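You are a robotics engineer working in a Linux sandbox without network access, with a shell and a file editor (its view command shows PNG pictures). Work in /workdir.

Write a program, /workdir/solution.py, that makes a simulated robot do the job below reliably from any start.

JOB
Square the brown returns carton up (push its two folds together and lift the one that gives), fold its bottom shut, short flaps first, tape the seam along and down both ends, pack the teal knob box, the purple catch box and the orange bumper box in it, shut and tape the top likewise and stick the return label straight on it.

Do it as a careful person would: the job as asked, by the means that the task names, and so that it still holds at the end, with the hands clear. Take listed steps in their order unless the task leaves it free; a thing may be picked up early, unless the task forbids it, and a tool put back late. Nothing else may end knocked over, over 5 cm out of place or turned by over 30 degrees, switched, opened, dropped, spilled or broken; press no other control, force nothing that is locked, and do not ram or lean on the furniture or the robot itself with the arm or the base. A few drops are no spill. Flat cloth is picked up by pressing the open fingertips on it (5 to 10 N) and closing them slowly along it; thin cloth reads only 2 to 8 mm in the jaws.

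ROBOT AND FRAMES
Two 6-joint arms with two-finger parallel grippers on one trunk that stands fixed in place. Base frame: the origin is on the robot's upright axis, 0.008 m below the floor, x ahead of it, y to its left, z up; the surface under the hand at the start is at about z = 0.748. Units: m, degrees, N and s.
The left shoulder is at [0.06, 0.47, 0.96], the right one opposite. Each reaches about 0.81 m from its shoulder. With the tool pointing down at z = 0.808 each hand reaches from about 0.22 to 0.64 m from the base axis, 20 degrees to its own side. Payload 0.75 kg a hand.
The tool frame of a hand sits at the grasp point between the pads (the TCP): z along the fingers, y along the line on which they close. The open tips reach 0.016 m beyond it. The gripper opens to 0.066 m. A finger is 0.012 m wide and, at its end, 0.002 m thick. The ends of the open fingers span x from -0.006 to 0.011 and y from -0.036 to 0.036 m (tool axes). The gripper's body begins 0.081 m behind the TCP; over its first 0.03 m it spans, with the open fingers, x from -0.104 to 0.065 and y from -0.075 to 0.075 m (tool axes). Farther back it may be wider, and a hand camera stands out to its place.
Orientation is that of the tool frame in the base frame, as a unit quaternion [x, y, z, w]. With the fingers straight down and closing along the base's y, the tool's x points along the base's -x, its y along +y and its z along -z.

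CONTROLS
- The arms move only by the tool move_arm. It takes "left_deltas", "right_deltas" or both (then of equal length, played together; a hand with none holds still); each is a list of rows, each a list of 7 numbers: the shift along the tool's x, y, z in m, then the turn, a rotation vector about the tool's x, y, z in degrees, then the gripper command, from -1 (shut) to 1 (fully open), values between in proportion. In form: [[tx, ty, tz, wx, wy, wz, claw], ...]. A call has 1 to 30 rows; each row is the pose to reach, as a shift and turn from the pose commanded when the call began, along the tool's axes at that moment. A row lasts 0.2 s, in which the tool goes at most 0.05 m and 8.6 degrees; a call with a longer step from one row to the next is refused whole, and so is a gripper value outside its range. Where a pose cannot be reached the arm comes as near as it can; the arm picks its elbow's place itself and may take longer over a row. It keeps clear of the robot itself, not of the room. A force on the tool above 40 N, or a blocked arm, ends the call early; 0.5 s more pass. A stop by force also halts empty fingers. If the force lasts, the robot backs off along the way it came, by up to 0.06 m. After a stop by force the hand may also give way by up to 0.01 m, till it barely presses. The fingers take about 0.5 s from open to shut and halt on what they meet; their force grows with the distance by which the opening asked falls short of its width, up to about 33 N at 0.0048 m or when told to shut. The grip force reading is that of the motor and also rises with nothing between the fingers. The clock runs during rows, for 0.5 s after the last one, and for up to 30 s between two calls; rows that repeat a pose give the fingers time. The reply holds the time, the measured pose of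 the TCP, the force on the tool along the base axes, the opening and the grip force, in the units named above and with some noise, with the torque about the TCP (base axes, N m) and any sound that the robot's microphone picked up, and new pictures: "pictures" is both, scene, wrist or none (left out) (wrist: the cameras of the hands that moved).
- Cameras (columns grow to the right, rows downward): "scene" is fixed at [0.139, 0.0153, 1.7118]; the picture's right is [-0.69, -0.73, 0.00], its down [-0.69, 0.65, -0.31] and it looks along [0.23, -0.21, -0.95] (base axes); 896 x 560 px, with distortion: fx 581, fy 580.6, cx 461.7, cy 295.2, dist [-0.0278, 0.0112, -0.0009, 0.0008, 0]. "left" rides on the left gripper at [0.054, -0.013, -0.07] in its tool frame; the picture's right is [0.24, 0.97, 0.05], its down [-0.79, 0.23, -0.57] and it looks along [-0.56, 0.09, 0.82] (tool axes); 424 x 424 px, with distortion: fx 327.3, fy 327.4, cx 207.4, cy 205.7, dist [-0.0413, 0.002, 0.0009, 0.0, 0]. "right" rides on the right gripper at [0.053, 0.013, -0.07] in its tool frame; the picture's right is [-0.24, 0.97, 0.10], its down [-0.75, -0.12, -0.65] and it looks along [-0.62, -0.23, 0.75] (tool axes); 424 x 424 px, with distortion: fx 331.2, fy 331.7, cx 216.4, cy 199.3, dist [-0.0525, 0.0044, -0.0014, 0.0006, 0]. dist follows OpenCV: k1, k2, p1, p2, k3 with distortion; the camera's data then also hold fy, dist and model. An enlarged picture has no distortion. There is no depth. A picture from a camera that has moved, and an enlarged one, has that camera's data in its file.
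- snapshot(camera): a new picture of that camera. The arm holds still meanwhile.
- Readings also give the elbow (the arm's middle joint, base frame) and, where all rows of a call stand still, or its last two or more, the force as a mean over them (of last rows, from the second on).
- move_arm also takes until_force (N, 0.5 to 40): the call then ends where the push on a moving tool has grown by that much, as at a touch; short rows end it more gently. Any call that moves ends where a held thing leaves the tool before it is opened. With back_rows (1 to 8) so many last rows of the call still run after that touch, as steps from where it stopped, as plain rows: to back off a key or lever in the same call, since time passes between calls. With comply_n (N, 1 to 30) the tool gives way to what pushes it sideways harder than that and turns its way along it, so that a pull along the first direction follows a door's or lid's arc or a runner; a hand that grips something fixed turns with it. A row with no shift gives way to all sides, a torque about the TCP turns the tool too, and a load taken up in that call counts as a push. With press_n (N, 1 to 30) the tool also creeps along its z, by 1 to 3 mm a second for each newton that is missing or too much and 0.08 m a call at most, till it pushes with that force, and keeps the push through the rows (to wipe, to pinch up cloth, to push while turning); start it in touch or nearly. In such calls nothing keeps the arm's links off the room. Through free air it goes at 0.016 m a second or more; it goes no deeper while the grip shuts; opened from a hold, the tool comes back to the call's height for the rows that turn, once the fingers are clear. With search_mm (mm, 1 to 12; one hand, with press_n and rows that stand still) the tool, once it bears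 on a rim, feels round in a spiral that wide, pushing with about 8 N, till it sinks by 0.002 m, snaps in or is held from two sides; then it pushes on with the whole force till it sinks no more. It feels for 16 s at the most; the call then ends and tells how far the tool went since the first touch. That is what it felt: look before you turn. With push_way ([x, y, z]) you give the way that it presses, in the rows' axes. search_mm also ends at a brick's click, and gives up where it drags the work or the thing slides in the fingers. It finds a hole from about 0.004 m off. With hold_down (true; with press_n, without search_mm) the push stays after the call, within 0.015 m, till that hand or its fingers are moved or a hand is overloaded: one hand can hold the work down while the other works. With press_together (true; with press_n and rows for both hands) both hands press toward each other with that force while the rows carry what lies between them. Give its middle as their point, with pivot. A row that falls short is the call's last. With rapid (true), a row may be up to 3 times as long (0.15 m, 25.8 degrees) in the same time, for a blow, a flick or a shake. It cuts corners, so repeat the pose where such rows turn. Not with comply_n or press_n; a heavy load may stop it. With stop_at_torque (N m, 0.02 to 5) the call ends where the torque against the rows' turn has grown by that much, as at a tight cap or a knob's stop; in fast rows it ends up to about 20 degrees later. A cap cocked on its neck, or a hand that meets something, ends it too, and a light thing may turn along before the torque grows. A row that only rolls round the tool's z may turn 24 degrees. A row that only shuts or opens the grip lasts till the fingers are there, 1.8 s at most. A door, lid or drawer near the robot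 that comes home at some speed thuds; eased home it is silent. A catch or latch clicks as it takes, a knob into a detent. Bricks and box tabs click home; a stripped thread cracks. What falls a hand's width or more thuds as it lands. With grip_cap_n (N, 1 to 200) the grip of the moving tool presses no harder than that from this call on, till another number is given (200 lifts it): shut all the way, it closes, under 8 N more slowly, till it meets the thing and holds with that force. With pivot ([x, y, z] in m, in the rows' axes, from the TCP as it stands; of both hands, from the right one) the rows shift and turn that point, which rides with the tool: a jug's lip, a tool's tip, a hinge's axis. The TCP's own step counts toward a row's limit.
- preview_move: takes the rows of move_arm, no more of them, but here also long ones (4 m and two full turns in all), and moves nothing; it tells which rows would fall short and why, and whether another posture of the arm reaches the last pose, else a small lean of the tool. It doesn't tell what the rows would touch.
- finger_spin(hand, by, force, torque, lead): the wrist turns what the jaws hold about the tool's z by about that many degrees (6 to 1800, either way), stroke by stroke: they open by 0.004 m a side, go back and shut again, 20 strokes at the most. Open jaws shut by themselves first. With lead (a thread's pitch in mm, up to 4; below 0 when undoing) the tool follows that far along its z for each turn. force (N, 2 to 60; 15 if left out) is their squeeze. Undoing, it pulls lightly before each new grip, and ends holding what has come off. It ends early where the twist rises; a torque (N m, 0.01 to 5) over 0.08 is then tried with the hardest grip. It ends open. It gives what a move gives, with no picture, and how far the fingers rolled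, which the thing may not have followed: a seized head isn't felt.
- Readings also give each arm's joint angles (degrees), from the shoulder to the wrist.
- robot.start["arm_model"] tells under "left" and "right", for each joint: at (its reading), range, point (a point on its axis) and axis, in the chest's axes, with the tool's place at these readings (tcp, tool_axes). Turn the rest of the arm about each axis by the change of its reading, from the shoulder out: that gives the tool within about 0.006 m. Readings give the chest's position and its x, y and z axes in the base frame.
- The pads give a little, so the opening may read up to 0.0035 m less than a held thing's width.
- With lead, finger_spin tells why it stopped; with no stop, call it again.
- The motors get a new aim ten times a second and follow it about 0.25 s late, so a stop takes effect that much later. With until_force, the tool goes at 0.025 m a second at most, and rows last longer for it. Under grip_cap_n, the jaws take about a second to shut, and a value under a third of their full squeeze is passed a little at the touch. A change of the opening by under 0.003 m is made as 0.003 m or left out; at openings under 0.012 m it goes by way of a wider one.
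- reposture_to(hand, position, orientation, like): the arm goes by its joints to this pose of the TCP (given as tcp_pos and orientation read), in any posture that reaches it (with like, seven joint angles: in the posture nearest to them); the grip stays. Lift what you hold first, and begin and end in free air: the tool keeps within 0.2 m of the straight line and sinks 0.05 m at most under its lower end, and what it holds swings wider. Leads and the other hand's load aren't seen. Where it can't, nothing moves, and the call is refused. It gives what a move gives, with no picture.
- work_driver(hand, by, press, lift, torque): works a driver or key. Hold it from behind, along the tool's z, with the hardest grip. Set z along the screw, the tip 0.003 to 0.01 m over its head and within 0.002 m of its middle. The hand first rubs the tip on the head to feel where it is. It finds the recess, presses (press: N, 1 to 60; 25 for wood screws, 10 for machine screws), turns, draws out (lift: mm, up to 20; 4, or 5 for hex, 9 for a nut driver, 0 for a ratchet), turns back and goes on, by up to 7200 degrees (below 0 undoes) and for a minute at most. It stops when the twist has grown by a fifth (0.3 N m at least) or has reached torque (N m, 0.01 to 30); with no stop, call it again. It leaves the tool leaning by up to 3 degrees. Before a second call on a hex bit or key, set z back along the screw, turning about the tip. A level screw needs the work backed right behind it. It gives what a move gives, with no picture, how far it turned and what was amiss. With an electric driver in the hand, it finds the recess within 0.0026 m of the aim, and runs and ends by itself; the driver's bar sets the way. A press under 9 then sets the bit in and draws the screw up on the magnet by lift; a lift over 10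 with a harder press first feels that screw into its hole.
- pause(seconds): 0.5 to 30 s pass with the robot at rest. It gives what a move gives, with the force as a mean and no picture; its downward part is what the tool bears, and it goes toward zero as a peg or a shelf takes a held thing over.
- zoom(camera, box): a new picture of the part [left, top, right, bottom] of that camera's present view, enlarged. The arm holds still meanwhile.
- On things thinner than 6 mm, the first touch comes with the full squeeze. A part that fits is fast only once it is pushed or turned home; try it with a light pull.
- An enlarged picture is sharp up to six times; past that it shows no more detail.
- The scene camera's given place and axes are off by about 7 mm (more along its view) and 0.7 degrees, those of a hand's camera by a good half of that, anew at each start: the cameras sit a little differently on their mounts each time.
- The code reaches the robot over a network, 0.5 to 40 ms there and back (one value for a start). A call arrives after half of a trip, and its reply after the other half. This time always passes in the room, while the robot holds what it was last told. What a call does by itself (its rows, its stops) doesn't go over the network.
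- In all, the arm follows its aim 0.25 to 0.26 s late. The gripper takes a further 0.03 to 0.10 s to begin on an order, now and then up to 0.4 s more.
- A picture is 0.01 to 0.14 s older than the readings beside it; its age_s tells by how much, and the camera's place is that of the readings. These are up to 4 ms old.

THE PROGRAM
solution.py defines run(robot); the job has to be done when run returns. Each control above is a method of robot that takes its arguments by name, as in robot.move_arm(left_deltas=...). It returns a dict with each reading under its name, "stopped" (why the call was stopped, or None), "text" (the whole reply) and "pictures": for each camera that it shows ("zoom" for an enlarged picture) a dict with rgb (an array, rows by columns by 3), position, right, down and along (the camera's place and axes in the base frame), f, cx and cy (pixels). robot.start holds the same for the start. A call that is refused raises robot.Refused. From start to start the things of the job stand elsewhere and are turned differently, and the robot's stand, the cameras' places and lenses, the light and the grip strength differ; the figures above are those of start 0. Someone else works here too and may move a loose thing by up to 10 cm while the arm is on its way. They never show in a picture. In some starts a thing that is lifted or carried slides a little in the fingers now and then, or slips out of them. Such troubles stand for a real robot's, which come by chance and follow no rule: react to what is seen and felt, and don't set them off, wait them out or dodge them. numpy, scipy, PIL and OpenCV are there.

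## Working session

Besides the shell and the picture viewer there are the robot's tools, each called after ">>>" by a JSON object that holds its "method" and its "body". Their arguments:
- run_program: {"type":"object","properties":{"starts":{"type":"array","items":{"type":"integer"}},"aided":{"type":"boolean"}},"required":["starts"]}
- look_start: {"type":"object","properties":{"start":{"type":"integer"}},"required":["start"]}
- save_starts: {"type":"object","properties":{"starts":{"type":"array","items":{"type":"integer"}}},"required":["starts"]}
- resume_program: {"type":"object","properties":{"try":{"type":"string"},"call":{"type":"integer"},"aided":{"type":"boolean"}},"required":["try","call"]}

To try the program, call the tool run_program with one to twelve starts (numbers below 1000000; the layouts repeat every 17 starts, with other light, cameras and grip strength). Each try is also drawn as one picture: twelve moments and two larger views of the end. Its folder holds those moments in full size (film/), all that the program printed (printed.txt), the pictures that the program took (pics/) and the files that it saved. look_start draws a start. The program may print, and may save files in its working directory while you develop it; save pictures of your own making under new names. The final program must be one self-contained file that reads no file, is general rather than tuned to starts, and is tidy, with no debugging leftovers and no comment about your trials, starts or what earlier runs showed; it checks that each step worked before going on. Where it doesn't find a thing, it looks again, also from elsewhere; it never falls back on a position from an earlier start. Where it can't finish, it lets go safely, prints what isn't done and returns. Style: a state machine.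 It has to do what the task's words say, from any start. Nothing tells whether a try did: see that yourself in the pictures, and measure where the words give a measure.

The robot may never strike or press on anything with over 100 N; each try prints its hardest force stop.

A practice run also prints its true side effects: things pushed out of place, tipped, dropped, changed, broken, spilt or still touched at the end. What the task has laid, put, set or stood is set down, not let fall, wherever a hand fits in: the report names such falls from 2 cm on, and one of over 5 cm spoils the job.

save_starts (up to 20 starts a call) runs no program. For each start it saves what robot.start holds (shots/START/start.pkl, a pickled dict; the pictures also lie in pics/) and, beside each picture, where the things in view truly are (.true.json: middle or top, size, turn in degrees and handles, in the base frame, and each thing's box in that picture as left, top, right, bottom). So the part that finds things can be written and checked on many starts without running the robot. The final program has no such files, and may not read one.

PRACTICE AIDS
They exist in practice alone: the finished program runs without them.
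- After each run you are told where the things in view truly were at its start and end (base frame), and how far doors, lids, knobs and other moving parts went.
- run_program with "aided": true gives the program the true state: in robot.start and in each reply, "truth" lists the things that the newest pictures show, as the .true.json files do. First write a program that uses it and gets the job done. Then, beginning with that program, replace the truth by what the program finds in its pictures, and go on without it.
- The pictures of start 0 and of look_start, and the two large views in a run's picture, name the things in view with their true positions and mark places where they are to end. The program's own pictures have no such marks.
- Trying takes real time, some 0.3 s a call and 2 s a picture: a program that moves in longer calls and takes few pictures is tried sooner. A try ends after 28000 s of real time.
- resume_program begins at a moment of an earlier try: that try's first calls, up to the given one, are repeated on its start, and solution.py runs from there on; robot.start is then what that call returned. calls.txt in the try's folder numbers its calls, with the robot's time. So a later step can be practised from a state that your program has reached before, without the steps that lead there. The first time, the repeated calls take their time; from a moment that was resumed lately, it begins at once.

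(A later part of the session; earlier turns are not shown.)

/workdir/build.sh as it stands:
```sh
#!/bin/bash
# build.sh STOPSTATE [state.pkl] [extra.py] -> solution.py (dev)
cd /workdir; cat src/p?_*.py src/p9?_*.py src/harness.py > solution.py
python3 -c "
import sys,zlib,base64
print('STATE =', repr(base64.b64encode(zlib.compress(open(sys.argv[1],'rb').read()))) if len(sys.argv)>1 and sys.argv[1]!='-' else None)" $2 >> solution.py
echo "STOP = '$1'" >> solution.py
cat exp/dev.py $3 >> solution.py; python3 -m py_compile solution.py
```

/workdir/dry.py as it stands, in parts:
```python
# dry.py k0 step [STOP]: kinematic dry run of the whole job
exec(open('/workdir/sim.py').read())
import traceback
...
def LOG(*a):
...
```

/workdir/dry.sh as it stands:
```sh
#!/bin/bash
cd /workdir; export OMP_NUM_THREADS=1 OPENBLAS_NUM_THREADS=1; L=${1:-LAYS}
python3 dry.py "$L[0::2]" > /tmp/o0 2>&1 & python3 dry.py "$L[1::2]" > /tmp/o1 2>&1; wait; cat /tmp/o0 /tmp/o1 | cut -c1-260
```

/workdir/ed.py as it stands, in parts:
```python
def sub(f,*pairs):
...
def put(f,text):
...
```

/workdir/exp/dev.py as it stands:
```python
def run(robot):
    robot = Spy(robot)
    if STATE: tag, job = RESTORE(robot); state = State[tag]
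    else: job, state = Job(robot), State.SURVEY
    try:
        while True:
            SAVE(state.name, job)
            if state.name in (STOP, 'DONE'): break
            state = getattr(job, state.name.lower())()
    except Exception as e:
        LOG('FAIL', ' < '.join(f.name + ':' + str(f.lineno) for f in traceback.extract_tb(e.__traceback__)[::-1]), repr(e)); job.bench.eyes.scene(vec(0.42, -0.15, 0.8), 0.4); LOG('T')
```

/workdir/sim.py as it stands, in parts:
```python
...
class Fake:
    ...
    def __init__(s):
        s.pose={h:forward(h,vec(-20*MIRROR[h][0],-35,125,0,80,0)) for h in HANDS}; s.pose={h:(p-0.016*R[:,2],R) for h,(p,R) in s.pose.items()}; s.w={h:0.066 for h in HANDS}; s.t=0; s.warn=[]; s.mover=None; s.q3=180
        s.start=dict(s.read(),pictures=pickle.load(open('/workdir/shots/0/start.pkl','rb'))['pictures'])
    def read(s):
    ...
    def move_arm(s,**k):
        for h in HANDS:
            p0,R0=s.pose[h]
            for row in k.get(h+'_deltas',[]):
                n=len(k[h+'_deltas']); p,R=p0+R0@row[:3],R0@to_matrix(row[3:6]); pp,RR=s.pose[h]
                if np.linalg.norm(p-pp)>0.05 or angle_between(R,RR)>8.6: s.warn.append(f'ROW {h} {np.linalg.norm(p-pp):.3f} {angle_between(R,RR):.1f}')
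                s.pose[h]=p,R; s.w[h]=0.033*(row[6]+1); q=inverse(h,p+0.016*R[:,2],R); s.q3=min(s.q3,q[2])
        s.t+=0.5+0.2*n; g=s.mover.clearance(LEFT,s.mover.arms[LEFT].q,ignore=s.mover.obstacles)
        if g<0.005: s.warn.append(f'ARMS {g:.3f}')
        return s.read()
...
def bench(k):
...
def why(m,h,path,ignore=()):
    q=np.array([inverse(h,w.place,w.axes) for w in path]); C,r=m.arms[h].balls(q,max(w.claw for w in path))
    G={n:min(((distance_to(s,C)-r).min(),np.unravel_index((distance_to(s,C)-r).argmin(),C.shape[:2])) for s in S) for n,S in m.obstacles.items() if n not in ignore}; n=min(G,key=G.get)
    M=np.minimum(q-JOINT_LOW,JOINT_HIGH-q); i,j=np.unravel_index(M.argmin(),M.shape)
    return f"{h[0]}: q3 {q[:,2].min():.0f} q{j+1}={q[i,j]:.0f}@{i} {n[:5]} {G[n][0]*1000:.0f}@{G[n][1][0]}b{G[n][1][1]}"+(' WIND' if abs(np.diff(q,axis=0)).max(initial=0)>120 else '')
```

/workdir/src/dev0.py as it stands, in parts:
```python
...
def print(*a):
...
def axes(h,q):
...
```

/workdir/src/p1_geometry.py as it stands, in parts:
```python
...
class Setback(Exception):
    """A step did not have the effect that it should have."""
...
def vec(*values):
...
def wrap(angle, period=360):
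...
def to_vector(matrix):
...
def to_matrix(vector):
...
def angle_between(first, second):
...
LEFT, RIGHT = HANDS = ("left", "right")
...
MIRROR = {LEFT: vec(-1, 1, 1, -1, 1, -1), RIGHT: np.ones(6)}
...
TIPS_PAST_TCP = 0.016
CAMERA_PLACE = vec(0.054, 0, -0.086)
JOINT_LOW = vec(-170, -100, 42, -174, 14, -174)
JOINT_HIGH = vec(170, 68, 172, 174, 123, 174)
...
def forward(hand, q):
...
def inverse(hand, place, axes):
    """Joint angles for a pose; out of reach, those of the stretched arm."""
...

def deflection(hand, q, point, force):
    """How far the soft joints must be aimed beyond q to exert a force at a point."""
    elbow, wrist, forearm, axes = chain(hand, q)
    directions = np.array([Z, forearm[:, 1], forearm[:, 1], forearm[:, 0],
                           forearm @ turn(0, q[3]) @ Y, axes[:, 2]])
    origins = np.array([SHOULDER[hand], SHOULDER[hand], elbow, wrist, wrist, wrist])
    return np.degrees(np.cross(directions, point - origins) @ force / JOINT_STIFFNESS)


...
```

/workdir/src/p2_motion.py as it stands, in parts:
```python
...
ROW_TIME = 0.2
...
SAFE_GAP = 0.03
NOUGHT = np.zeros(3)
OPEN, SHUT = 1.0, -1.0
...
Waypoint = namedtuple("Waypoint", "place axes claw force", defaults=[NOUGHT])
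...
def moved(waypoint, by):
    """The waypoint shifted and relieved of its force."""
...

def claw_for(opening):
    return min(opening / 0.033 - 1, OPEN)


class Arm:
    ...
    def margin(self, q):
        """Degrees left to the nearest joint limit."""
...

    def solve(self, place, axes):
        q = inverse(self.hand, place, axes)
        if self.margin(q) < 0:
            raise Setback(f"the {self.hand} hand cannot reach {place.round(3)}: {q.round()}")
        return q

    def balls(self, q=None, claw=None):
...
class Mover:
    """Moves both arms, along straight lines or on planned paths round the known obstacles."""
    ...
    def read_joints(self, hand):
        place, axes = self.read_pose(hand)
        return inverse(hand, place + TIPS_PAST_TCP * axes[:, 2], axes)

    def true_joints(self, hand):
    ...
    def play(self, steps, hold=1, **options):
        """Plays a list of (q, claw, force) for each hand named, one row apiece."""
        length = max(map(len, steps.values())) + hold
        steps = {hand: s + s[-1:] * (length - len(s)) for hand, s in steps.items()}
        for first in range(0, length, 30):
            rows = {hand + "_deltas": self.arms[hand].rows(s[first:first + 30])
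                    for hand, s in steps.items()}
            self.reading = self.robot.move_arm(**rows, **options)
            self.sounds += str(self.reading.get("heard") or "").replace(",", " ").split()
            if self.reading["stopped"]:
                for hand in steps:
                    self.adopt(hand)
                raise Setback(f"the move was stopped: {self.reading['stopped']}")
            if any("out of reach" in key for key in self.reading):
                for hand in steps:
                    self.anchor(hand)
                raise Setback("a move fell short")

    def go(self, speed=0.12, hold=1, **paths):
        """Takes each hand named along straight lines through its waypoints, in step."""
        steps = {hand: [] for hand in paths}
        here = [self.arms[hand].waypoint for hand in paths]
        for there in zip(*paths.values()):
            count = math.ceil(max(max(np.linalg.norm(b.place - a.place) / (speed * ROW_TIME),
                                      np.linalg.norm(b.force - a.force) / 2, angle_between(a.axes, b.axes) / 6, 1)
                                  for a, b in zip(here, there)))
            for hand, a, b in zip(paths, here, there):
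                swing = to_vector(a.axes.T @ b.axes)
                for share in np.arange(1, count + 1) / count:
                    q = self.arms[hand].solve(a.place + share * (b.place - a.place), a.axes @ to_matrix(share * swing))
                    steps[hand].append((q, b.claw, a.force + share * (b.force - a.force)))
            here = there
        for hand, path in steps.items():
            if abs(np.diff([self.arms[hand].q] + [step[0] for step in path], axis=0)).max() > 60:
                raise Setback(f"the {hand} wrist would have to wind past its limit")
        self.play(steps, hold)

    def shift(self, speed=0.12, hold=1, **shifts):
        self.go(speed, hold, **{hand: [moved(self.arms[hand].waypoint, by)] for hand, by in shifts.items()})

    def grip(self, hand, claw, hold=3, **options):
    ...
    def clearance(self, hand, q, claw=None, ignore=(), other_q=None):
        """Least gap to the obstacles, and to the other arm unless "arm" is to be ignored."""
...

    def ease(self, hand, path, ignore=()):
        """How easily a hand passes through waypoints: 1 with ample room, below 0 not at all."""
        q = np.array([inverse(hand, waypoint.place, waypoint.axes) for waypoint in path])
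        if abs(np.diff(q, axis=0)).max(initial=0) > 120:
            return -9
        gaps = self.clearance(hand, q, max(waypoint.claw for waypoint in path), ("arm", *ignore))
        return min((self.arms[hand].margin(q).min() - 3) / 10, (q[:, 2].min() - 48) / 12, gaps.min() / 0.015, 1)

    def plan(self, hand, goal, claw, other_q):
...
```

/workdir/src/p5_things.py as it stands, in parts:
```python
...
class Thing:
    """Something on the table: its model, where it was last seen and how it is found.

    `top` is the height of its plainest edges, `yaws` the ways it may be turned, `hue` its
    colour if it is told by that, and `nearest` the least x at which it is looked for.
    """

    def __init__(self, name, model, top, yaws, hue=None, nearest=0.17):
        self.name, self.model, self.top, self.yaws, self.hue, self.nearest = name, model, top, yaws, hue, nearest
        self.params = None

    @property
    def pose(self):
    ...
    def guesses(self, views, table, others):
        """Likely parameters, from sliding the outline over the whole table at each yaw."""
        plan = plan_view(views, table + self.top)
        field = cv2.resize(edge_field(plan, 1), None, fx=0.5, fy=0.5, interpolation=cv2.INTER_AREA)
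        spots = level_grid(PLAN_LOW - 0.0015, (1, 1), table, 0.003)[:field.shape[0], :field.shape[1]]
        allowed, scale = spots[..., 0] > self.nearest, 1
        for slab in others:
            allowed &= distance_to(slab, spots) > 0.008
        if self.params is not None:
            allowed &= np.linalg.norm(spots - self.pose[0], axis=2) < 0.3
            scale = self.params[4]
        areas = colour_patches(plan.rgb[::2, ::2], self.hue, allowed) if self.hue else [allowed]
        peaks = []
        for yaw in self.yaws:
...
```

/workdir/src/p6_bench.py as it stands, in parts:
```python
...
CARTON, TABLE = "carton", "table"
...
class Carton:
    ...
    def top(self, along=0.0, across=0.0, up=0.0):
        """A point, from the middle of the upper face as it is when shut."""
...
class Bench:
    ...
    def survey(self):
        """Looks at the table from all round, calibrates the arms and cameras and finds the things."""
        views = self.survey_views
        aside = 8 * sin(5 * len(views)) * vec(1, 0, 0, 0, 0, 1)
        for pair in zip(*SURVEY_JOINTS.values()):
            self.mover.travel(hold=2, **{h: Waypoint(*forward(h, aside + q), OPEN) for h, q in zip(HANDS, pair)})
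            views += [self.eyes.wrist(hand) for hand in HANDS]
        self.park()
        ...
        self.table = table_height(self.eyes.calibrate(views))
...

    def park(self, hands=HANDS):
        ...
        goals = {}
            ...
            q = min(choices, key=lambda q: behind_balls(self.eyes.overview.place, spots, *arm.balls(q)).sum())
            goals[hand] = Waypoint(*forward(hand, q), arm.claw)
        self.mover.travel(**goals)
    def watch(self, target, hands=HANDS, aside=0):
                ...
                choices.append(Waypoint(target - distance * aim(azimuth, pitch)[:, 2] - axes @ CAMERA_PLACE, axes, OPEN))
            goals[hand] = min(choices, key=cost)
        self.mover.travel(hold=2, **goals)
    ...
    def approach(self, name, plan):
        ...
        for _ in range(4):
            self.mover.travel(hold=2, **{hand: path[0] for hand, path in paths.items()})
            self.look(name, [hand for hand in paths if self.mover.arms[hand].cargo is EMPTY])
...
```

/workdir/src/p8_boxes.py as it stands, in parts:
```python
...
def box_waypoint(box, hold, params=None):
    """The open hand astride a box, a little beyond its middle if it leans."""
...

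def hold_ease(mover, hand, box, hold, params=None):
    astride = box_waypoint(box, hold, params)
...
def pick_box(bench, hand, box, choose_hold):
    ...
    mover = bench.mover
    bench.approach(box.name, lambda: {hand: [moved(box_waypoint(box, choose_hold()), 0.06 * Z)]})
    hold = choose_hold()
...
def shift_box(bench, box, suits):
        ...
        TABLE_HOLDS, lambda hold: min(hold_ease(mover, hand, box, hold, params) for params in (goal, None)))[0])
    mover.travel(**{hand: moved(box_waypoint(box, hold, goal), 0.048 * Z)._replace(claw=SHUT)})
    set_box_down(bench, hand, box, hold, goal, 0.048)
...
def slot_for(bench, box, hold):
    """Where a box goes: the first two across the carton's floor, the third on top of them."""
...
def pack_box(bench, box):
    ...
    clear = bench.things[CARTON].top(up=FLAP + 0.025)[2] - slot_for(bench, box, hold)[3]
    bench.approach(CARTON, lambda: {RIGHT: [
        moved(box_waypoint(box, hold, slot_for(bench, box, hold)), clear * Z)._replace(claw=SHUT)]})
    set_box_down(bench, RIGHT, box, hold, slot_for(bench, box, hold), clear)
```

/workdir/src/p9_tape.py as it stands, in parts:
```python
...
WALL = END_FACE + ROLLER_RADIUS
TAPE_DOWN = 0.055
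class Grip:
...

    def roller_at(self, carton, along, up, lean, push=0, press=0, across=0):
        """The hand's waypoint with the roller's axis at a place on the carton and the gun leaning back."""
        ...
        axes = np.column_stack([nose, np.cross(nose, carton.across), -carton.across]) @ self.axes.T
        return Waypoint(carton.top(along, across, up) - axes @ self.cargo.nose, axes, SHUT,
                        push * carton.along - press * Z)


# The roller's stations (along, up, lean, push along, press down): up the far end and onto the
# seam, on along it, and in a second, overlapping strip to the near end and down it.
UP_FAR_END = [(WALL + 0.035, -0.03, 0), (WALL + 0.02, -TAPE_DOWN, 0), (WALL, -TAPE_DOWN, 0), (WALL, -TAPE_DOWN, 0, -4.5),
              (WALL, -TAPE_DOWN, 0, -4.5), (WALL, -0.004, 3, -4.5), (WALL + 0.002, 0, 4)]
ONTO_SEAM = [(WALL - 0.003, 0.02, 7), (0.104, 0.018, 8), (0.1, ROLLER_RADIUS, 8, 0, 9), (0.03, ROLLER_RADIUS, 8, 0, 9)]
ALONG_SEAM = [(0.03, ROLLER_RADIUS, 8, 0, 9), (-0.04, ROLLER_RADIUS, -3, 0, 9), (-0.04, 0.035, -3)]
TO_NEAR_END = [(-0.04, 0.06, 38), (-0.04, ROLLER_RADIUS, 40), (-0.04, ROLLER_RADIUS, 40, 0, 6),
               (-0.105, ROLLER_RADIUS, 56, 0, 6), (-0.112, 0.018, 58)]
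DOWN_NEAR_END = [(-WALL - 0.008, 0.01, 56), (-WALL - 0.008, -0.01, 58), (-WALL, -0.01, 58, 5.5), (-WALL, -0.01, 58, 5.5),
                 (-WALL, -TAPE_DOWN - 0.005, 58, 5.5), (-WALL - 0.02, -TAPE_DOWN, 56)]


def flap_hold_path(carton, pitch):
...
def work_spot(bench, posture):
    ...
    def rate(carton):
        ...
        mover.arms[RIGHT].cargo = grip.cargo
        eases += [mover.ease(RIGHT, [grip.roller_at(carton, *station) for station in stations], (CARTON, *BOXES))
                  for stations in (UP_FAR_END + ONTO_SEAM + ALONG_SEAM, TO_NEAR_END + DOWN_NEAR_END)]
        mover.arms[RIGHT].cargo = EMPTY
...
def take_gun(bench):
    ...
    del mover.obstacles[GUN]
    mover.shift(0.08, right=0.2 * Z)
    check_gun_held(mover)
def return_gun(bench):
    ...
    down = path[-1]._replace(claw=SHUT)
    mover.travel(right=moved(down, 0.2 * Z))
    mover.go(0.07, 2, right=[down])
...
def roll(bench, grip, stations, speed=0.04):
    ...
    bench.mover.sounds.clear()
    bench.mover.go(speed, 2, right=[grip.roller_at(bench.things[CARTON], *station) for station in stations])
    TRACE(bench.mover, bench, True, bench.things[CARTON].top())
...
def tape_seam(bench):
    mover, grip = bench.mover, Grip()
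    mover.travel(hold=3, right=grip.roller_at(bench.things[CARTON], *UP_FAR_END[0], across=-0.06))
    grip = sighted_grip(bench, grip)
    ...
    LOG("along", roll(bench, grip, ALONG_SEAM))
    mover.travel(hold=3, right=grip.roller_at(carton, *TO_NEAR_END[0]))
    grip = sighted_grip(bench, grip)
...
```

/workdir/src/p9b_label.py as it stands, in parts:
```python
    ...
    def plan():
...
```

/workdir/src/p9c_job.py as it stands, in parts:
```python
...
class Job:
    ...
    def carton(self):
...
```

```bash
cd /workdir; cut -c1-200 runs/049_start2/log.txt
```

```text
[3 5] (0, -10, 110, 0, 30, 0) [0.3, -10.1, 0.0, 110.2, -0.6, 29.9, 0.6] [9.9, 1.0, 1.6]
[4 7] (0, -10, 110, 0, 10, 0) [-0.1, -10.1, 0.0, 110.4, -0.5, 10.0, 0.4] [5.4, -0.9, 0.3]
[5 9] (0, -10, 110, 0, 4, 0) [-0.1, -10.1, 0.0, 110.4, 0.2, 3.9, -0.2] [5.1, 0.3, -0.3]
[6 10] (0, -10, 110, 0, 0, 0) [0.0, -10.1, 0.0, 110.4, -0.1, 0.2, -0.2] [3.7, -0.4, -0.8]
[7 11] (0, -10, 110, 0, -6, 0) [-0.1, -10.2, 0.0, 110.4, -1.1, -6.2, 0.8] [8.9, 0.1, 1.0]
[8 13] (0, -10, 110, 0, -30, 0) [0.0, -10.5, 0.0, 110.4, 0.7, -29.9, -0.8] [4.8, -1.2, 1.6]
[9 16] (0, -10, 110, 0, 30, 0) [0.1, -10.5, 0.0, 110.6, -0.6, 29.8, 0.6] [1.9, -0.2, -1.3]
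[10 18] (0, -10, 110, 40, 30, -40) [-0.1, -10.5, 0.0, 110.6, 40.8, 30.1, -40.9] [0.9, 0.1, 1.9]
[11 20] (0, -10, 110, 40, 10, -40) [-0.1, -10.5, 0.0, 110.6, 39.1, 10.0, -39.1] [-1.2, 0.5, -1.6]
[12 22] (0, -10, 110, 40, 4, -40) [-0.1, -10.5, 0.0, 110.6, 41.1, 4.2, -41.1] [-1.4, 1.1, -1.7]
[13 23] (0, -10, 110, 40, 0, -40) [-0.1, -10.5, 0.0, 110.6, 39.4, 0.3, -39.4] [4.3, -0.6, 0.2]
[14 24] (0, -10, 110, 40, -6, -40) [-0.2, -10.5, 0.0, 110.6, 39.9, -6.5, -40.0] [4.8, -0.8, 1.1]
[15 26] (0, -10, 110, 40, -30, -40) [-0.3, -10.5, 0.0, 110.6, 40.7, -29.8, -40.6] [2.8, -1.9, -1.3]
[16 30] (0, -10, 110, 40, 30, -40) [-0.3, -10.5, 0.0, 110.6, 40.2, 29.9, -40.2] [-1.1, -0.4, -2.8]
[17 32] (0, -10, 110, 80, 30, -80) [-0.1, -10.5, 0.0, 110.6, 80.1, 30.3, -79.9] [0.0, -0.2, -0.5]
[18 34] (0, -10, 110, 80, 10, -80) [-0.2, -10.5, 0.0, 110.6, 81.4, 10.0, -81.4] [3.4, -1.3, -0.5]
[19 35] (0, -10, 110, 80, 4, -80) [0.1, -10.5, 0.0, 110.6, 80.4, 3.9, -80.3] [2.0, -0.3, 0.0]
[20 36] (0, -10, 110, 80, 0, -80) [0.0, -10.5, 0.0, 110.6, 81.4, 0.0, -81.4] [2.1, 0.8, -0.5]
[21 38] (0, -10, 110, 80, -6, -80) [-0.1, -10.5, 0.0, 110.6, 84.3, -6.3, -84.3] [0.9, -0.8, -0.3]
[22 40] (0, -10, 110, 80, -30, -80) [0.0, -10.5, 0.0, 110.6, 80.9, -29.8, -80.9] [5.1, -0.5, -0.8]
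[23 43] (0, -10, 110, 80, 30, -80) [-0.5, -10.5, 0.0, 110.6, 80.4, 30.4, -80.7] [4.2, 0.7, 2.2]
[24 44] (0, -10, 110, 60, 12, -60) [-0.2, -10.5, 0.0, 110.6, 59.6, 11.9, -59.6] [4.6, -0.7, 0.8]
[25 47] (0, -10, 110, 0, 12, 0) [-0.2, -10.5, 0.0, 110.5, -0.2, 11.8, 0.2] [-0.5, -0.2, -1.9]
[26 49] (0, -10, 110, -60, 12, 60) [-0.1, -10.5, 0.0, 110.5, -58.5, 11.6, 58.6] [1.3, 0.0, 0.8]
[27 53] (0, -10, 110, 30, 12, -30) [-0.1, -10.5, 0.0, 110.5, 30.8, 11.8, -30.7] [0.9, -0.5, -1.0]
[28 55] (15, -20, 125, 30, 12, -30) [15.5, -19.9, 0.0, 125.1, 29.1, 11.5, -28.9] [7.0, 2.4, 1.9]
[29 57] (0, -10, 110, 60, 8, -60) [0.3, -9.9, 0.0, 109.4, 54.9, 7.7, -54.9] [-7.0, -1.1, -1.2]
[30 59] (0, -10, 110, 0, 8, 0) [-0.2, -9.7, 0.0, 109.4, 3.0, 7.6, -3.0] [-1.4, 0.9, 0.6]
[31 62] (0, -10, 110, -60, 8, 60) [-0.1, -9.7, 0.0, 109.4, -60.7, 7.5, 60.6] [0.5, 0.7, 1.3]
[32 65] (0, -10, 110, 30, 8, -30) [0.0, -9.7, 0.0, 109.4, 29.0, 7.8, -29.6] [-3.9, 0.8, -1.3]
[33 67] (15, -20, 125, 30, 8, -30) [15.1, -20.0, 0.0, 125.5, 30.9, 7.3, -30.9] [8.4, 2.7, 1.0]
[34 69] (0, -10, 110, 60, 4, -60) [-0.3, -9.9, 0.0, 110.0, 62.0, 3.9, -62.1] [-7.7, 0.5, 0.1]
[35 72] (0, -10, 110, 0, 4, 0) [-0.6, -9.8, 0.0, 109.7, 12.2, 3.6, -11.8] [-6.8, -0.2, -3.2]
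[36 74] (0, -10, 110, -60, 4, 60) [-0.5, -9.7, 0.0, 109.6, -49.6, 3.2, 49.5] [-5.5, -2.5, -1.6]
[37 78] (0, -10, 110, 30, 4, -30) [0.3, -9.7, 0.0, 109.6, 18.4, 3.6, -19.1] [-6.4, 1.2, -3.3]
[38 80] (15, -20, 125, 30, 4, -30) [15.0, -19.9, 0.0, 125.5, 31.1, 3.3, -31.0] [7.4, 1.6, 1.0]
[39 83] (0, -10, 110, -60, -30, 60) [0.0, -9.9, 0.0, 109.9, -60.1, -30.3, 59.9] [-6.8, 0.9, -2.6]
[40 88] (0, -10, 110, 60, 30, 60) [-0.1, -9.4, 0.0, 109.3, 60.6, 30.2, 60.0] [-0.8, 1.2, 0.4]
[42 98] (10, -10, 110, -60, -30, -60) [10.0, -9.5, 0.0, 109.4, -59.8, -30.1, -60.6] [1.3, 0.8, 1.1]
```

```bash
cd /workdir; export OMP_NUM_THREADS=1 OPENBLAS_NUM_THREADS=1
python3 - <<'E'
from ed import *
sub('p1',"42, -174, 14, -174","42, -174, -102, -174",'''def deflection(''','''def other_wrist(q):
    """The joint angles that give the same pose with the wrist bent the other way."""
    return wrap(q * (1, 1, 1, 1, -1, 1) + (0, 0, 0, 180, 0, 180))


def nearest(q, like):
    ways = like + wrap(np.array([q, other_wrist(q)]) - like)
    return ways[abs(ways - like).sum(1).argmin()]


def deflection(''')
sub('p2','''def claw_for(''','''def line(start, end, count):
    """Evenly spaced waypoints after `start` and up to `end`."""
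    shares = np.arange(1, count + 1)[:, None] / count
    turns = start.axes @ to_matrix(shares * to_vector(start.axes.T @ end.axes))
    return [Waypoint(start.place + share * (end.place - start.place), axes, end.claw,
                     start.force + share * (end.force - start.force)) for share, axes in zip(shares, turns)]


def rows_needed(start, end, speed):
    return math.ceil(max(np.linalg.norm(end.place - start.place) / (speed * ROW_TIME),
                         np.linalg.norm(end.force - start.force) / 2, angle_between(start.axes, end.axes) / 6, 1))


def claw_for(''','''    def solve(self, place, axes):
        q = inverse(self.hand, place, axes)
        if self.margin(q) < 0:
            raise Setback(f"the {self.hand} hand cannot reach {place.round(3)}: {q.round()}")
        return q
''','''    def follow(self, q, path):
        """The joint angles at each of some closely spaced waypoints, going on from q."""
        return [q := nearest(inverse(self.hand, waypoint.place, waypoint.axes), q) for waypoint in path]

    def postures(self, path):
        """The joint angles at each waypoint, with the wrist bent the way that suits the whole path."""
        q = [inverse(self.hand, path[0].place, path[0].axes)]
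        for start, end in zip(path, path[1:]):
            q += self.follow(q[-1], [end])
            if abs(q[-1][3] - q[-2][3]) > 30 or q[-1][4] * q[-2][4] < 0:
                q[-1] = self.follow(q[-2], line(start, end, rows_needed(start, end, 0.07)))[-1]
        q = np.array(q)
        other = other_wrist(q[0]) + (q - q[0]) * (1, 1, 1, 1, -1, 1)
        return max(q, other, key=lambda way: min(self.margin(way).min(), 30) - abs(way[0] - self.q).sum() / 60)
''',"return inverse(hand, place + TIPS_PAST_TCP * axes[:, 2], axes)","""return nearest(inverse(hand, place + TIPS_PAST_TCP * axes[:, 2], axes),
                       np.delete(self.reading[hand + "_joint angles"], 2))""",
'''                raise Setback("a move fell short")
''','''                raise Setback("a move fell short")
        for hand in steps:
            self.arms[hand].q = nearest(self.arms[hand].q, self.true_joints(hand))
''')
put('p2','''
    def go(self, speed=0.12, hold=1, **paths):
        """Takes each hand named along straight lines through its waypoints, in step."""
        lines = {hand: [self.arms[hand].waypoint] for hand in paths}
        for ends in zip(*paths.values()):
            count = max(rows_needed(lines[hand][-1], end, speed) for hand, end in zip(paths, ends))
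            for hand, end in zip(paths, ends):
                lines[hand] += line(lines[hand][-1], end, count)
        joints = {hand: np.array(self.arms[hand].follow(self.arms[hand].q, lines[hand])) for hand in paths}
        splits = np.ceil(np.max([abs(np.diff(q, axis=0)).max(1) for q in joints.values()], axis=0) / 10 + 1e-6)
        steps = {}
        for hand, q in joints.items():
            margins = self.arms[hand].margin(q)
            if margins.min() < min(margins[0] - 0.5, 0):
                LOG("reach", hand, q[margins.argmin()], margins.argmin(), len(q))
                raise Setback(f"a move is beyond the {hand} arm's reach")
            steps[hand] = [(part, waypoint.claw, waypoint.force)
                           for start, end, waypoint, split in zip(q, q[1:], lines[hand][1:], splits)
                           for part in np.linspace(start, end, int(split) + 1)[1:]]
        self.play(steps, hold)
''')
put('p2','''
    def ease(self, hand, path, ignore=()):
        """How easily a hand passes through waypoints: 1 with ample room, below 0 not at all."""
        q = self.arms[hand].postures(path)
        gaps = self.clearance(hand, q, max(waypoint.claw for waypoint in path), ("arm", *ignore))
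        return min((self.arms[hand].margin(q).min() - 1) / 8, (q[:, 2].min() - 48) / 12,
                   0.45 + abs(q[:, 4]).min() / 50, gaps.min() / 0.015, 1)
''')
put('p2','''
    def travel(self, hold=1, **paths):
        """Takes each hand named to the start of its path on a free route; both at once where that is safe."""
        routes = {}
        for hand, path in paths.items():
            arm = self.arms[hand]
            goal = arm.postures(path)[0]
            if arm.margin(goal) < 0:
                LOG("reach", hand, goal)
                raise Setback(f"a place is beyond the {hand} arm's reach")
            other_q = next(iter(routes.values()))[-1] if routes else None
            routes[hand] = self.plan(hand, goal, max(path[0].claw, arm.claw), other_q)
        steps = {hand: [(q, paths[hand][0].claw, NOUGHT) for q in route] for hand, route in routes.items()}
        if len(routes) == 2:
            rows = np.arange(max(map(len, routes.values())))
            left, right = (routes[hand].take(rows, axis=0, mode="clip") for hand in HANDS)
            gaps = self.clearance(LEFT, left, ignore=self.obstacles, other_q=right)
            if gaps.min() < min(SAFE_GAP, gaps[0], gaps[-1]):
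                first = next(iter(paths))
                self.play({first: steps.pop(first)}, 0)
        self.play(steps, hold)
''')
sub('p6',"{h: Waypoint(*forward(h, aside + q), OPEN) for","{h: [Waypoint(*forward(h, aside + q), OPEN)] for","goals[hand] = Waypoint(*forward(hand, q), arm.claw)","goals[hand] = [Waypoint(*forward(hand, q), arm.claw)]",
"goals[hand] = min(choices, key=cost)","goals[hand] = [min(choices, key=cost)]","**{hand: path[0] for hand, path in paths.items()})","**paths)")
sub('p8',"mover.travel(**{hand: moved(box_waypoint(box, hold, goal), 0.048 * Z)._replace(claw=SHUT)})","mover.travel(**{hand: box_path(box, hold, 0.048, goal, SHUT)})",
"{hand: [moved(box_waypoint(box, choose_hold()), 0.06 * Z)]}","{hand: box_path(box, choose_hold(), 0.06)}",
"""{RIGHT: [
        moved(box_waypoint(box, hold, slot_for(bench, box, hold)), clear * Z)._replace(claw=SHUT)]})""","{RIGHT: box_path(box, hold, clear, slot_for(bench, box, hold), SHUT)})",
"def hold_ease(",'''def box_path(box, hold, height, params=None, claw=OPEN):
    astride = box_waypoint(box, hold, params)._replace(claw=claw)
    return [moved(astride, height * Z), moved(astride, 0.03 * Z), astride]


def hold_ease(''')
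sub('p9',"mover.travel(right=moved(down, 0.2 * Z))","mover.travel(right=[moved(down, 0.15 * Z), down])","right=0.2 * Z","right=0.15 * Z",
"right=grip.roller_at(bench.things[CARTON], *UP_FAR_END[0], across=-0.06))","right=grip.path(bench.things[CARTON], FIRST_STRIP))",
"right=grip.roller_at(carton, *TO_NEAR_END[0]))","right=grip.path(carton, SECOND_STRIP))",
"[grip.roller_at(bench.things[CARTON], *station) for station in stations]","grip.path(bench.things[CARTON], stations)",
"""[mover.ease(RIGHT, [grip.roller_at(carton, *station) for station in stations], (CARTON, *BOXES))
                  for stations in (UP_FAR_END + ONTO_SEAM + ALONG_SEAM, TO_NEAR_END + DOWN_NEAR_END)]""","[mover.ease(RIGHT, grip.path(carton, strip), (CARTON, *BOXES)) for strip in (FIRST_STRIP, SECOND_STRIP)]",
"(-WALL - 0.02, -TAPE_DOWN, 56)]\n","(-WALL - 0.02, -TAPE_DOWN, 56)]\nFIRST_STRIP, SECOND_STRIP = UP_FAR_END + ONTO_SEAM + ALONG_SEAM, TO_NEAR_END + DOWN_NEAR_END\n",
"press=0, across=0)","press=0)","carton.top(along, across, up)","carton.top(along, 0, up)",
"""push * carton.along - press * Z)
""","""push * carton.along - press * Z)

    def path(self, carton, stations):
        return [self.roller_at(carton, *station) for station in stations]
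""")
sub('/workdir/sim.py',"s.pose={h:forward(h,vec(-20*MIRROR[h][0],-35,125,0,80,0)) for h in HANDS}","s.q={h:vec(-20*MIRROR[h][0],-35,125,0,80,0) for h in HANDS}; s.pose={h:forward(h,s.q[h]) for h in HANDS}","[0]*7","np.insert(s.q[h],2,0)",
"q=inverse(h,p+0.016*R[:,2],R);","q=s.q[h]=nearest(inverse(h,p+0.016*R[:,2],R),s.q[h]); s.warn+=['LIMIT']*int(abs(q[3:]).max()>175.3 and 'LIMIT' not in s.warn);","q=np.array([inverse(h,w.place,w.axes) for w in path]);","q=m.arms[h].postures(path);")
sub('p5',"nearest=0.17","least_x=0.17","`nearest`","`least_x`","self.hue, self.nearest = name, model, top, yaws, hue, nearest","self.hue, self.least_x = name, model, top, yaws, hue, least_x","> self.nearest","> self.least_x")
E
./dry.sh
```

```text
Traceback (most recent call last):
  File "/workdir/dry.py", line 20, in <module>
    b=bench(k); job=Job.__new__(Job); job.__init__(Fake()); job.mover,job.bench=b.mover,b; r=b.mover.robot; state=State.MAKE_ROOM; print('LAYOUT',k); W.clear(); t0=time.time()
  File "<string>", line 31, in bench
  File "/workdir/src/p6_bench.py", line 124, in __init__
    self.things = things_of_the_job()
                  ~~~~~~~~~~~~~~~~~^^
  File "/workdir/src/p5_things.py", line 162, in things_of_the_job
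    Thing(GUIDE, rigid(sheet_outline(LEAFLET, (12, 40))), 0.002, np.arange(-25, 26, 1.2), nearest=0.45),
    ~~~~~^^^^^^^^^^^^^^^^^^^^^^^^^^^^^^^^^^^^^^^^^^^^^^^^^^^^^^^^^^^^^^^^^^^^^^^^^^^^^^^^^^^^^^^^^^^^^^
TypeError: Thing.__init__() got an unexpected keyword argument 'nearest'
Traceback (most recent call last):
  File "/workdir/dry.py", line 20, in <module>
    b=bench(k); job=Job.__new__(Job); job.__init__(Fake()); job.mover,job.bench=b.mover,b; r=b.mover.robot; state=State.MAKE_ROOM; print('LAYOUT',k); W.clear(); t0=time.time()
  File "<string>", line 31, in bench
  File "/workdir/src/p6_bench.py", line 124, in __init__
    self.things = things_of_the_job()
                  ~~~~~~~~~~~~~~~~~^^
  File "/workdir/src/p5_things.py", line 162, in things_of_the_job
    Thing(GUIDE, rigid(sheet_outline(LEAFLET, (12, 40))), 0.002, np.arange(-25, 26, 1.2), nearest=0.45),
    ~~~~~^^^^^^^^^^^^^^^^^^^^^^^^^^^^^^^^^^^^^^^^^^^^^^^^^^^^^^^^^^^^^^^^^^^^^^^^^^^^^^^^^^^^^^^^^^^^^^
TypeError: Thing.__init__() got an unexpected keyword argument 'nearest'
```

```bash
cd /workdir; sed -i 's/nearest=0.45/least_x=0.45/' src/p5_things.py; ./dry.sh | grep -v "spot\|shift\|drag"
```

```text
LAYOUT 0
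    FAIL RETURN_GUN [] plan:254 < travel:279 < return_gun:120 < return_gun:91 Setback('there is no free path for the right arm')
    robot s 295 cpu 9
LAYOUT 2
    FAIL RETURN_GUN [] plan:254 < travel:279 < return_gun:120 < return_gun:91 Setback('there is no free path for the right arm')
    robot s 333 cpu 11
LAYOUT 4
    MAKE_ROOM ['l: q3 80 q6=-151@1 retur 3@1b7'] 6
    FAIL RETURN_GUN [] plan:254 < travel:279 < return_gun:120 < return_gun:91 Setback('there is no free path for the right arm')
    robot s 355 cpu 16
LAYOUT 6
    FAIL TAKE_GUN [] go:182 < go:17 < take_gun:107 < take_gun:83 Setback("a move is beyond the right arm's reach")
    robot s 237 cpu 3
LAYOUT 9
    TURN_OVER ['l: q3 84 q2=44@0 shoul 2@1b15'] 4
    STICK_LABEL ['ARMS -0.009', 'ARMS -0.009', 'l: q3 82 q2=54@1 orang -29@1b18'] 0
    robot s 712 cpu 18
LAYOUT 12
    FAIL RETURN_GUN [] plan:254 < travel:279 < return_gun:120 < return_gun:91 Setback('there is no free path for the right arm')
    robot s 347 cpu 10
LAYOUT 1
    FAIL RETURN_GUN [] plan:254 < travel:279 < return_gun:120 < return_gun:91 Setback('there is no free path for the right arm')
    robot s 333 cpu 13
LAYOUT 3
    MAKE_ROOM ['l: q3 102 q2=34@1 retur -9@1b20'] 4
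    PACK ['l: q3 102 q2=28@0 retur -9@0b20'] 10
    FAIL RETURN_GUN [] plan:254 < travel:279 < return_gun:120 < return_gun:91 Setback('there is no free path for the right arm')
    robot s 726 cpu 37
LAYOUT 5
    OPEN_UP ['l: q3 48 q2=65@0 teal  -8@0b11'] 0
    STAND_UP ['l: q3 67 q2=51@1 teal  0@1b4'] 3
    robot s 347 cpu 17
LAYOUT 7
    MAKE_ROOM ['l: q3 73 q2=51@1 retur -20@0b18'] 6
    TAPE ['l: q3 49 q3=49@2 shoul 84@0b29'] 0
    FAIL TURN_OVER [] go:182 < go:17 < carry:160 < set_up:38 < turn_over:95 Setback("a move is beyond the left arm's reach")
    robot s 392 cpu 16
LAYOUT 10
    OPEN_UP ['l: q3 47 q2=63@0 teal  7@0b3'] 0
    STAND_UP ['l: q3 44 q3=44@7 shoul 80@8b29'] 3
    TAPE ['l: q3 48 q3=48@1 shoul 85@3b29', 'r: q3 50 q3=50@0 shoul 94@5b41'] 0
    FAIL RETURN_GUN [] plan:254 < travel:279 < return_gun:120 < return_gun:91 Setback('there is no free path for the right arm')
    robot s 330 cpu 12
LAYOUT 15
    robot s 42 cpu 3
```

```bash
cd /workdir; ./build.sh TAKE_GUN
```

```text
(no output)
```

>>> {"method": "run_program", "body": {"starts": [0,6], "aided": true}}

```text
start 0: the program ran to its end; ended at 42 s after 23 calls; force stops 0; side effects: none; picture: runs/050_start0/film.png
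truly, at the start (base frame, m): brown returns carton middle [0.357, -0.201, 0.75], turned -76.0 degrees; teal knob box middle [0.276, 0.021, 0.766], turned 25.0 degrees; brown returns carton inside top [0.313, -0.212, 0.826], turned -76.0 degrees; purple catch box middle [0.389, 0.064, 0.765], turned 85.0 degrees; orange bumper box middle [0.256, 0.129, 0.763], turned 48.0 degrees; return label middle [0.53, 0.081, 0.823], turned -108.0 degrees; door panel middle [0.395, 0.228, 0.763], turned 4.0 degrees; door panel middle [0.26, 0.218, 0.763], turned 4.0 degrees; label feeder middle [0.554, 0.073, 0.785], turned -108.0 degrees; brown returns carton front bottom flap middle [0.27, -0.223, 0.75], turned to 0.0 degrees (shut 90.0, open 0.0); brown returns carton left bottom flap middle [0.266, -0.188, 0.756], turned to 0.0 degrees (shut 90.0, open 0.0); brown returns carton left wall middle [0.348, -0.167, 0.756], turned to 2.0 degrees (shut 90.0, open 0.0); brown returns carton back wall middle [0.393, -0.346, 0.759], turned to 178.0 degrees (shut 90.0, open 0.0); brown returns carton back bottom flap middle [0.307, -0.368, 0.759], turned to 0.0 degrees (shut 90.0, open 0.0); brown returns carton left top flap middle [0.43, -0.146, 0.756], turned to 0.0 degrees (shut 90.0, open 0.0); brown returns carton front top flap middle [0.443, -0.179, 0.75], turned to 0.0 degrees (shut 90.0, open 0.0)
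truly, at the end (base frame, m): brown returns carton middle [0.357, -0.201, 0.75], turned -76.0 degrees; teal knob box middle [0.276, 0.021, 0.766], turned 25.0 degrees; brown returns carton inside top [0.313, -0.212, 0.826], turned -76.0 degrees; purple catch box middle [0.389, 0.064, 0.765], turned 85.0 degrees; orange bumper box middle [0.256, 0.129, 0.763], turned 48.0 degrees; return label middle [0.53, 0.081, 0.823], turned -108.0 degrees; carton leaflet middle [0.675, -0.238, 0.88], turned -84.0 degrees; brown returns carton back top flap middle [0.479, -0.325, 0.759], turned to 0.0 degrees (shut 90.0, open 0.0); brown returns carton front top flap middle [0.443, -0.179, 0.75], turned to 0.0 degrees (shut 90.0, open 0.0); brown returns carton back wall middle [0.393, -0.346, 0.759], turned to 178.0 degrees (shut 90.0, open 0.0); brown returns carton left top flap middle [0.43, -0.146, 0.756], turned to 0.0 degrees (shut 90.0, open 0.0); brown returns carton left wall middle [0.348, -0.167, 0.756], turned to 2.0 degrees (shut 90.0, open 0.0); press-in hinge middle [0.576, 0.258, 0.789], turned -45.0 degrees; brown returns carton back bottom flap middle [0.307, -0.368, 0.759], turned to 0.0 degrees (shut 90.0, open 0.0); brown returns carton front bottom flap middle [0.27, -0.223, 0.75], turned to 0.0 degrees (shut 90.0, open 0.0); brown returns carton left bottom flap middle [0.266, -0.188, 0.756], turned to 0.0 degrees (shut 90.0, open 0.0)
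truly, parts that move: brown returns carton front bottom flap turns from 90 (shut) to 0 (open) degrees: 0 at the start, 0 to 0 on the way, 0 at the end; brown returns carton left bottom flap turns from 90 (shut) to 0 (open) degrees: 0 at the start, 0 to 0 on the way, 0 at the end; brown returns carton left wall turns from 90 (shut) to 0 (open) degrees: 2 at the start, 2 to 2 on the way, 2 at the end; brown returns carton back wall turns from 90 (shut) to 0 (open) degrees: 178 at the start, 178 to 178 on the way, 178 at the end; brown returns carton back bottom flap turns from 90 (shut) to 0 (open) degrees: 0 at the start, 0 to 0 on the way, 0 at the end; brown returns carton left top flap turns from 90 (shut) to 0 (open) degrees: 0 at the start, 0 to 0 on the way, 0 at the end; brown returns carton front top flap turns from 90 (shut) to 0 (open) degrees: 0 at the start, 0 to 0 on the way, 0 at the end; brown returns carton back top flap turns from 90 (shut) to 0 (open) degrees: 0 at the start, 0 to 0 on the way, 0 at the end

start 6: the program ran to its end; ended at 36 s after 22 calls; force stops 0; side effects: none; picture: runs/050_start6/film.png
truly, at the start (base frame, m): teal knob box middle [0.315, 0.145, 0.754], turned 77.0 degrees; brown returns carton inside top [0.28, -0.194, 0.815], turned -87.0 degrees; purple catch box middle [0.398, 0.051, 0.753], turned 78.0 degrees; orange bumper box middle [0.281, 0.025, 0.751], turned -21.0 degrees; return label middle [0.514, 0.051, 0.812], turned -90.0 degrees; door panel middle [0.311, 0.254, 0.751], turned -9.0 degrees; door panel middle [0.449, 0.227, 0.751], turned -8.0 degrees; brown returns carton back wall middle [0.332, -0.341, 0.747], turned to 178.0 degrees (shut 90.0, open 0.0); brown returns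 carton back top flap middle [0.421, -0.337, 0.747], turned to 0.0 degrees (shut 90.0, open 0.0); label feeder middle [0.54, 0.051, 0.774], turned -90.0 degrees; brown returns carton back bottom flap middle [0.243, -0.346, 0.747], turned to 0.0 degrees (shut 90.0, open 0.0); brown returns carton left wall middle [0.323, -0.157, 0.745], turned to 2.0 degrees (shut 90.0, open 0.0); brown returns carton front top flap middle [0.413, -0.187, 0.738], turned to 0.0 degrees (shut 90.0, open 0.0); brown returns carton left top flap middle [0.407, -0.152, 0.745], turned to 0.0 degrees (shut 90.0, open 0.0); brown returns carton front bottom flap middle [0.236, -0.196, 0.738], turned to 0.0 degrees (shut 90.0, open 0.0); brown returns carton left bottom flap middle [0.238, -0.161, 0.745], turned to 0.0 degrees (shut 90.0, open 0.0)
truly, at the end (base frame, m): brown returns carton middle [0.324, -0.192, 0.738], turned -87.0 degrees; teal knob box middle [0.315, 0.145, 0.754], turned 77.0 degrees; brown returns carton inside top [0.28, -0.194, 0.815], turned -87.0 degrees; purple catch box middle [0.398, 0.051, 0.753], turned 78.0 degrees; orange bumper box middle [0.281, 0.025, 0.751], turned -21.0 degrees; return label middle [0.514, 0.051, 0.812], turned -90.0 degrees; carton leaflet middle [0.657, -0.272, 0.869], turned -94.0 degrees; label feeder middle [0.54, 0.051, 0.774], turned -90.0 degrees; brown returns carton back top flap middle [0.421, -0.337, 0.747], turned to 0.0 degrees (shut 90.0, open 0.0); brown returns carton front top flap middle [0.413, -0.187, 0.738], turned to 0.0 degrees (shut 90.0, open 0.0); brown returns carton left top flap middle [0.407, -0.152, 0.745], turned to 0.0 degrees (shut 90.0, open 0.0); brown returns carton back wall middle [0.332, -0.341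, 0.747], turned to 178.0 degrees (shut 90.0, open 0.0); brown returns carton left wall middle [0.323, -0.157, 0.745], turned to 2.0 degrees (shut 90.0, open 0.0); press-in hinge middle [0.607, 0.227, 0.772], turned -146.0 degrees; door panel middle [0.449, 0.227, 0.751], turned -8.0 degrees; brown returns carton back bottom flap middle [0.243, -0.346, 0.747], turned to 0.0 degrees (shut 90.0, open 0.0)
truly, parts that move: brown returns carton back wall turns from 90 (shut) to 0 (open) degrees: 178 at the start, 178 to 178 on the way, 178 at the end; brown returns carton back top flap turns from 90 (shut) to 0 (open) degrees: 0 at the start, 0 to 0 on the way, 0 at the end; brown returns carton back bottom flap turns from 90 (shut) to 0 (open) degrees: 0 at the start, 0 to 0 on the way, 0 at the end; brown returns carton left wall turns from 90 (shut) to 0 (open) degrees: 2 at the start, 2 to 2 on the way, 2 at the end; brown returns carton front top flap turns from 90 (shut) to 0 (open) degrees: 0 at the start, 0 to 0 on the way, 0 at the end; brown returns carton left top flap turns from 90 (shut) to 0 (open) degrees: 0 at the start, 0 to 0 on the way, 0 at the end; brown returns carton front bottom flap turns from 90 (shut) to 0 (open) degrees: 0 at the start, 0 to 0 on the way, 0 at the end; brown returns carton left bottom flap turns from 90 (shut) to 0 (open) degrees: 0 at the start, 0 to 0 on the way, 0 at the end
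```

```bash
cd /workdir; cat > L <<'E'
#!/bin/bash
# L [from-state] [start] : logs of the last run
N=$(ls runs | tail -1 | cut -d_ -f1); for R in runs/${N}_start${2:-*}; do echo "## $R"; sed -n "/${1:-.}/,\$p" $R/log.txt | cut -c1-${W:-210}; done
E
chmod +x L; ./L MAKE_ROOM
```

```text
## runs/050_start0
## runs/050_start6
```

```bash
cd /workdir; W=260 ./L
```

```text
## runs/050_start0
[0 0] ==== STATE SURVEY
[20 40]   !! {'left hand out of reach, approached as far as the arm can': 'row 1 (row 1: joint 4, 6 at its end (1 is at the shoulder); short by 0.004 m and 4.0 degrees)'}
[22 42] FAIL play:366 < travel:490 < survey:1191 < survey:1887 < run:2038 Setback('a move fell short')
[23 42] T | LW=2 [0.357, -0.201, 0.75] y-76.0 t0
## runs/050_start6
[0 0] ==== STATE SURVEY
[19 35]   !! {'left hand out of reach, approached as far as the arm can': 'row 10 (row 10: joint 6 at its end (1 is at the shoulder); short by 0.001 m and 3.0 degrees)'}
[21 36] FAIL play:366 < travel:490 < survey:1191 < survey:1887 < run:2038 Setback('a move fell short')
[22 36] T | LW=2 [0.324, -0.192, 0.738] y-87.0 t0
```

```bash
cd /workdir; head -c 600 runs/050_start6/calls.txt; cat > /tmp/t.py <<'E'
exec(open('sim.py').read())
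_p=Mover.plan
def plan(m,h,goal,*a):
    r=_p(m,h,goal,*a)
    if h==LEFT: print(m.arms[h].q.round(),goal.round(),len(r),r[:,4].round())
    return r
Mover.plan=plan
b=bench(6)
E
python3 /tmp/t.py
```

```text
1 0.8 s reposture_to
2 1.5 s reposture_to
3 7.7 s move_arm
4 7.7 s snapshot
5 7.7 s snapshot
6 13.9 s move_arm
7 13.9 s snapshot
8 13.9 s snapshot
9 20.5 s move_arm
10 21.4 s move_arm
11 21.4 s snapshot
12 21.4 s snapshot
13 27.2 s move_arm
14 27.2 s snapshot
15 27.2 s snapshot
16 32.3 s move_arm
17 32.3 s snapshot
18 32.4 s snapshot
19 34.9 s move_arm
20 35.7 s reposture_to
21 36.4 s reposture_to
22 36.4 s zoom
[ 20. -35. 125.   0.  80.   0.] [-60.  15. 107.  77.  42.  29.] 28 [79. 78. 76. 74. 73. 71. 70. 68. 66. 65. 64. 62. 61. 59. 58. 56. 55. 54. 52. 51. 50. 48. 47. 46. 44. 43. 42. 42.]
[-60.  15. 107.  77.  42.  29.] [-53.  12.  93.  13.  60. -63.] 26 [42. 43. 44. 44. 45. 46. 47. 47. 48. 49. 50. 50. 51. 52. 53. 53. 54. 55. 56. 56. 57. 58. 59. 59. 60. 60.]
[-53.  12.  93.  13.  60. -63.] [-40.   9. 110. -44.  31. -23.] 9 [59. 55. 51. 47. 43. 38. 34. 32. 31.]
[-40.   9. 110. -44.  31. -23.] [ -14.  -10.  139.  -84.   29. -105.] 24 [31. 31. 31. 31. 31. 31. 30. 30. 30. 30. 30. 30. 30. 30. 30. 30. 30. 29. 29. 29. 29. 29. 29. 29.]
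[ -14.  -10.  139.  -84.   29. -105.] [ -31.   29.   60.  -59.   60. -119.] 16 [30. 32. 34. 36. 39. 41. 43. 45. 47. 50. 52. 54. 56. 58. 60. 60.]
[ -31.   29.   60.  -59.   60. -119.] [-17.  28.  62. -53.  76. -13.] 18 [60. 61. 62. 63. 64. 65. 66. 67. 68. 69. 70. 71. 72. 73. 74. 75. 76. 76.]
[-17.  28.  62. -53.  76. -13.] [-10.   2. 114. -37.  82.  -2.] 11 [76. 77. 78. 78. 79. 80. 80. 81. 82. 82. 82.]
[-10.   2. 114. -37.  82.  -2.] [  0. -35. 125.   0.  80.   0.] 11 [82. 82. 81. 81. 81. 81. 81. 80. 80. 80. 80.]
```

```bash
cd /workdir; python3 - <<'E'
from ed import *
sub('p2','np.delete(self.reading[hand + "_joint angles"], 2))','MIRROR[hand] * np.delete(self.reading[hand + "_joint angles"], 2))')
sub('/workdir/sim.py',"np.insert(s.q[h],2,0)","np.insert(s.q[h]*MIRROR[h],2,0)")
E
./build.sh TAKE_GUN
```

```text
(no output)
```

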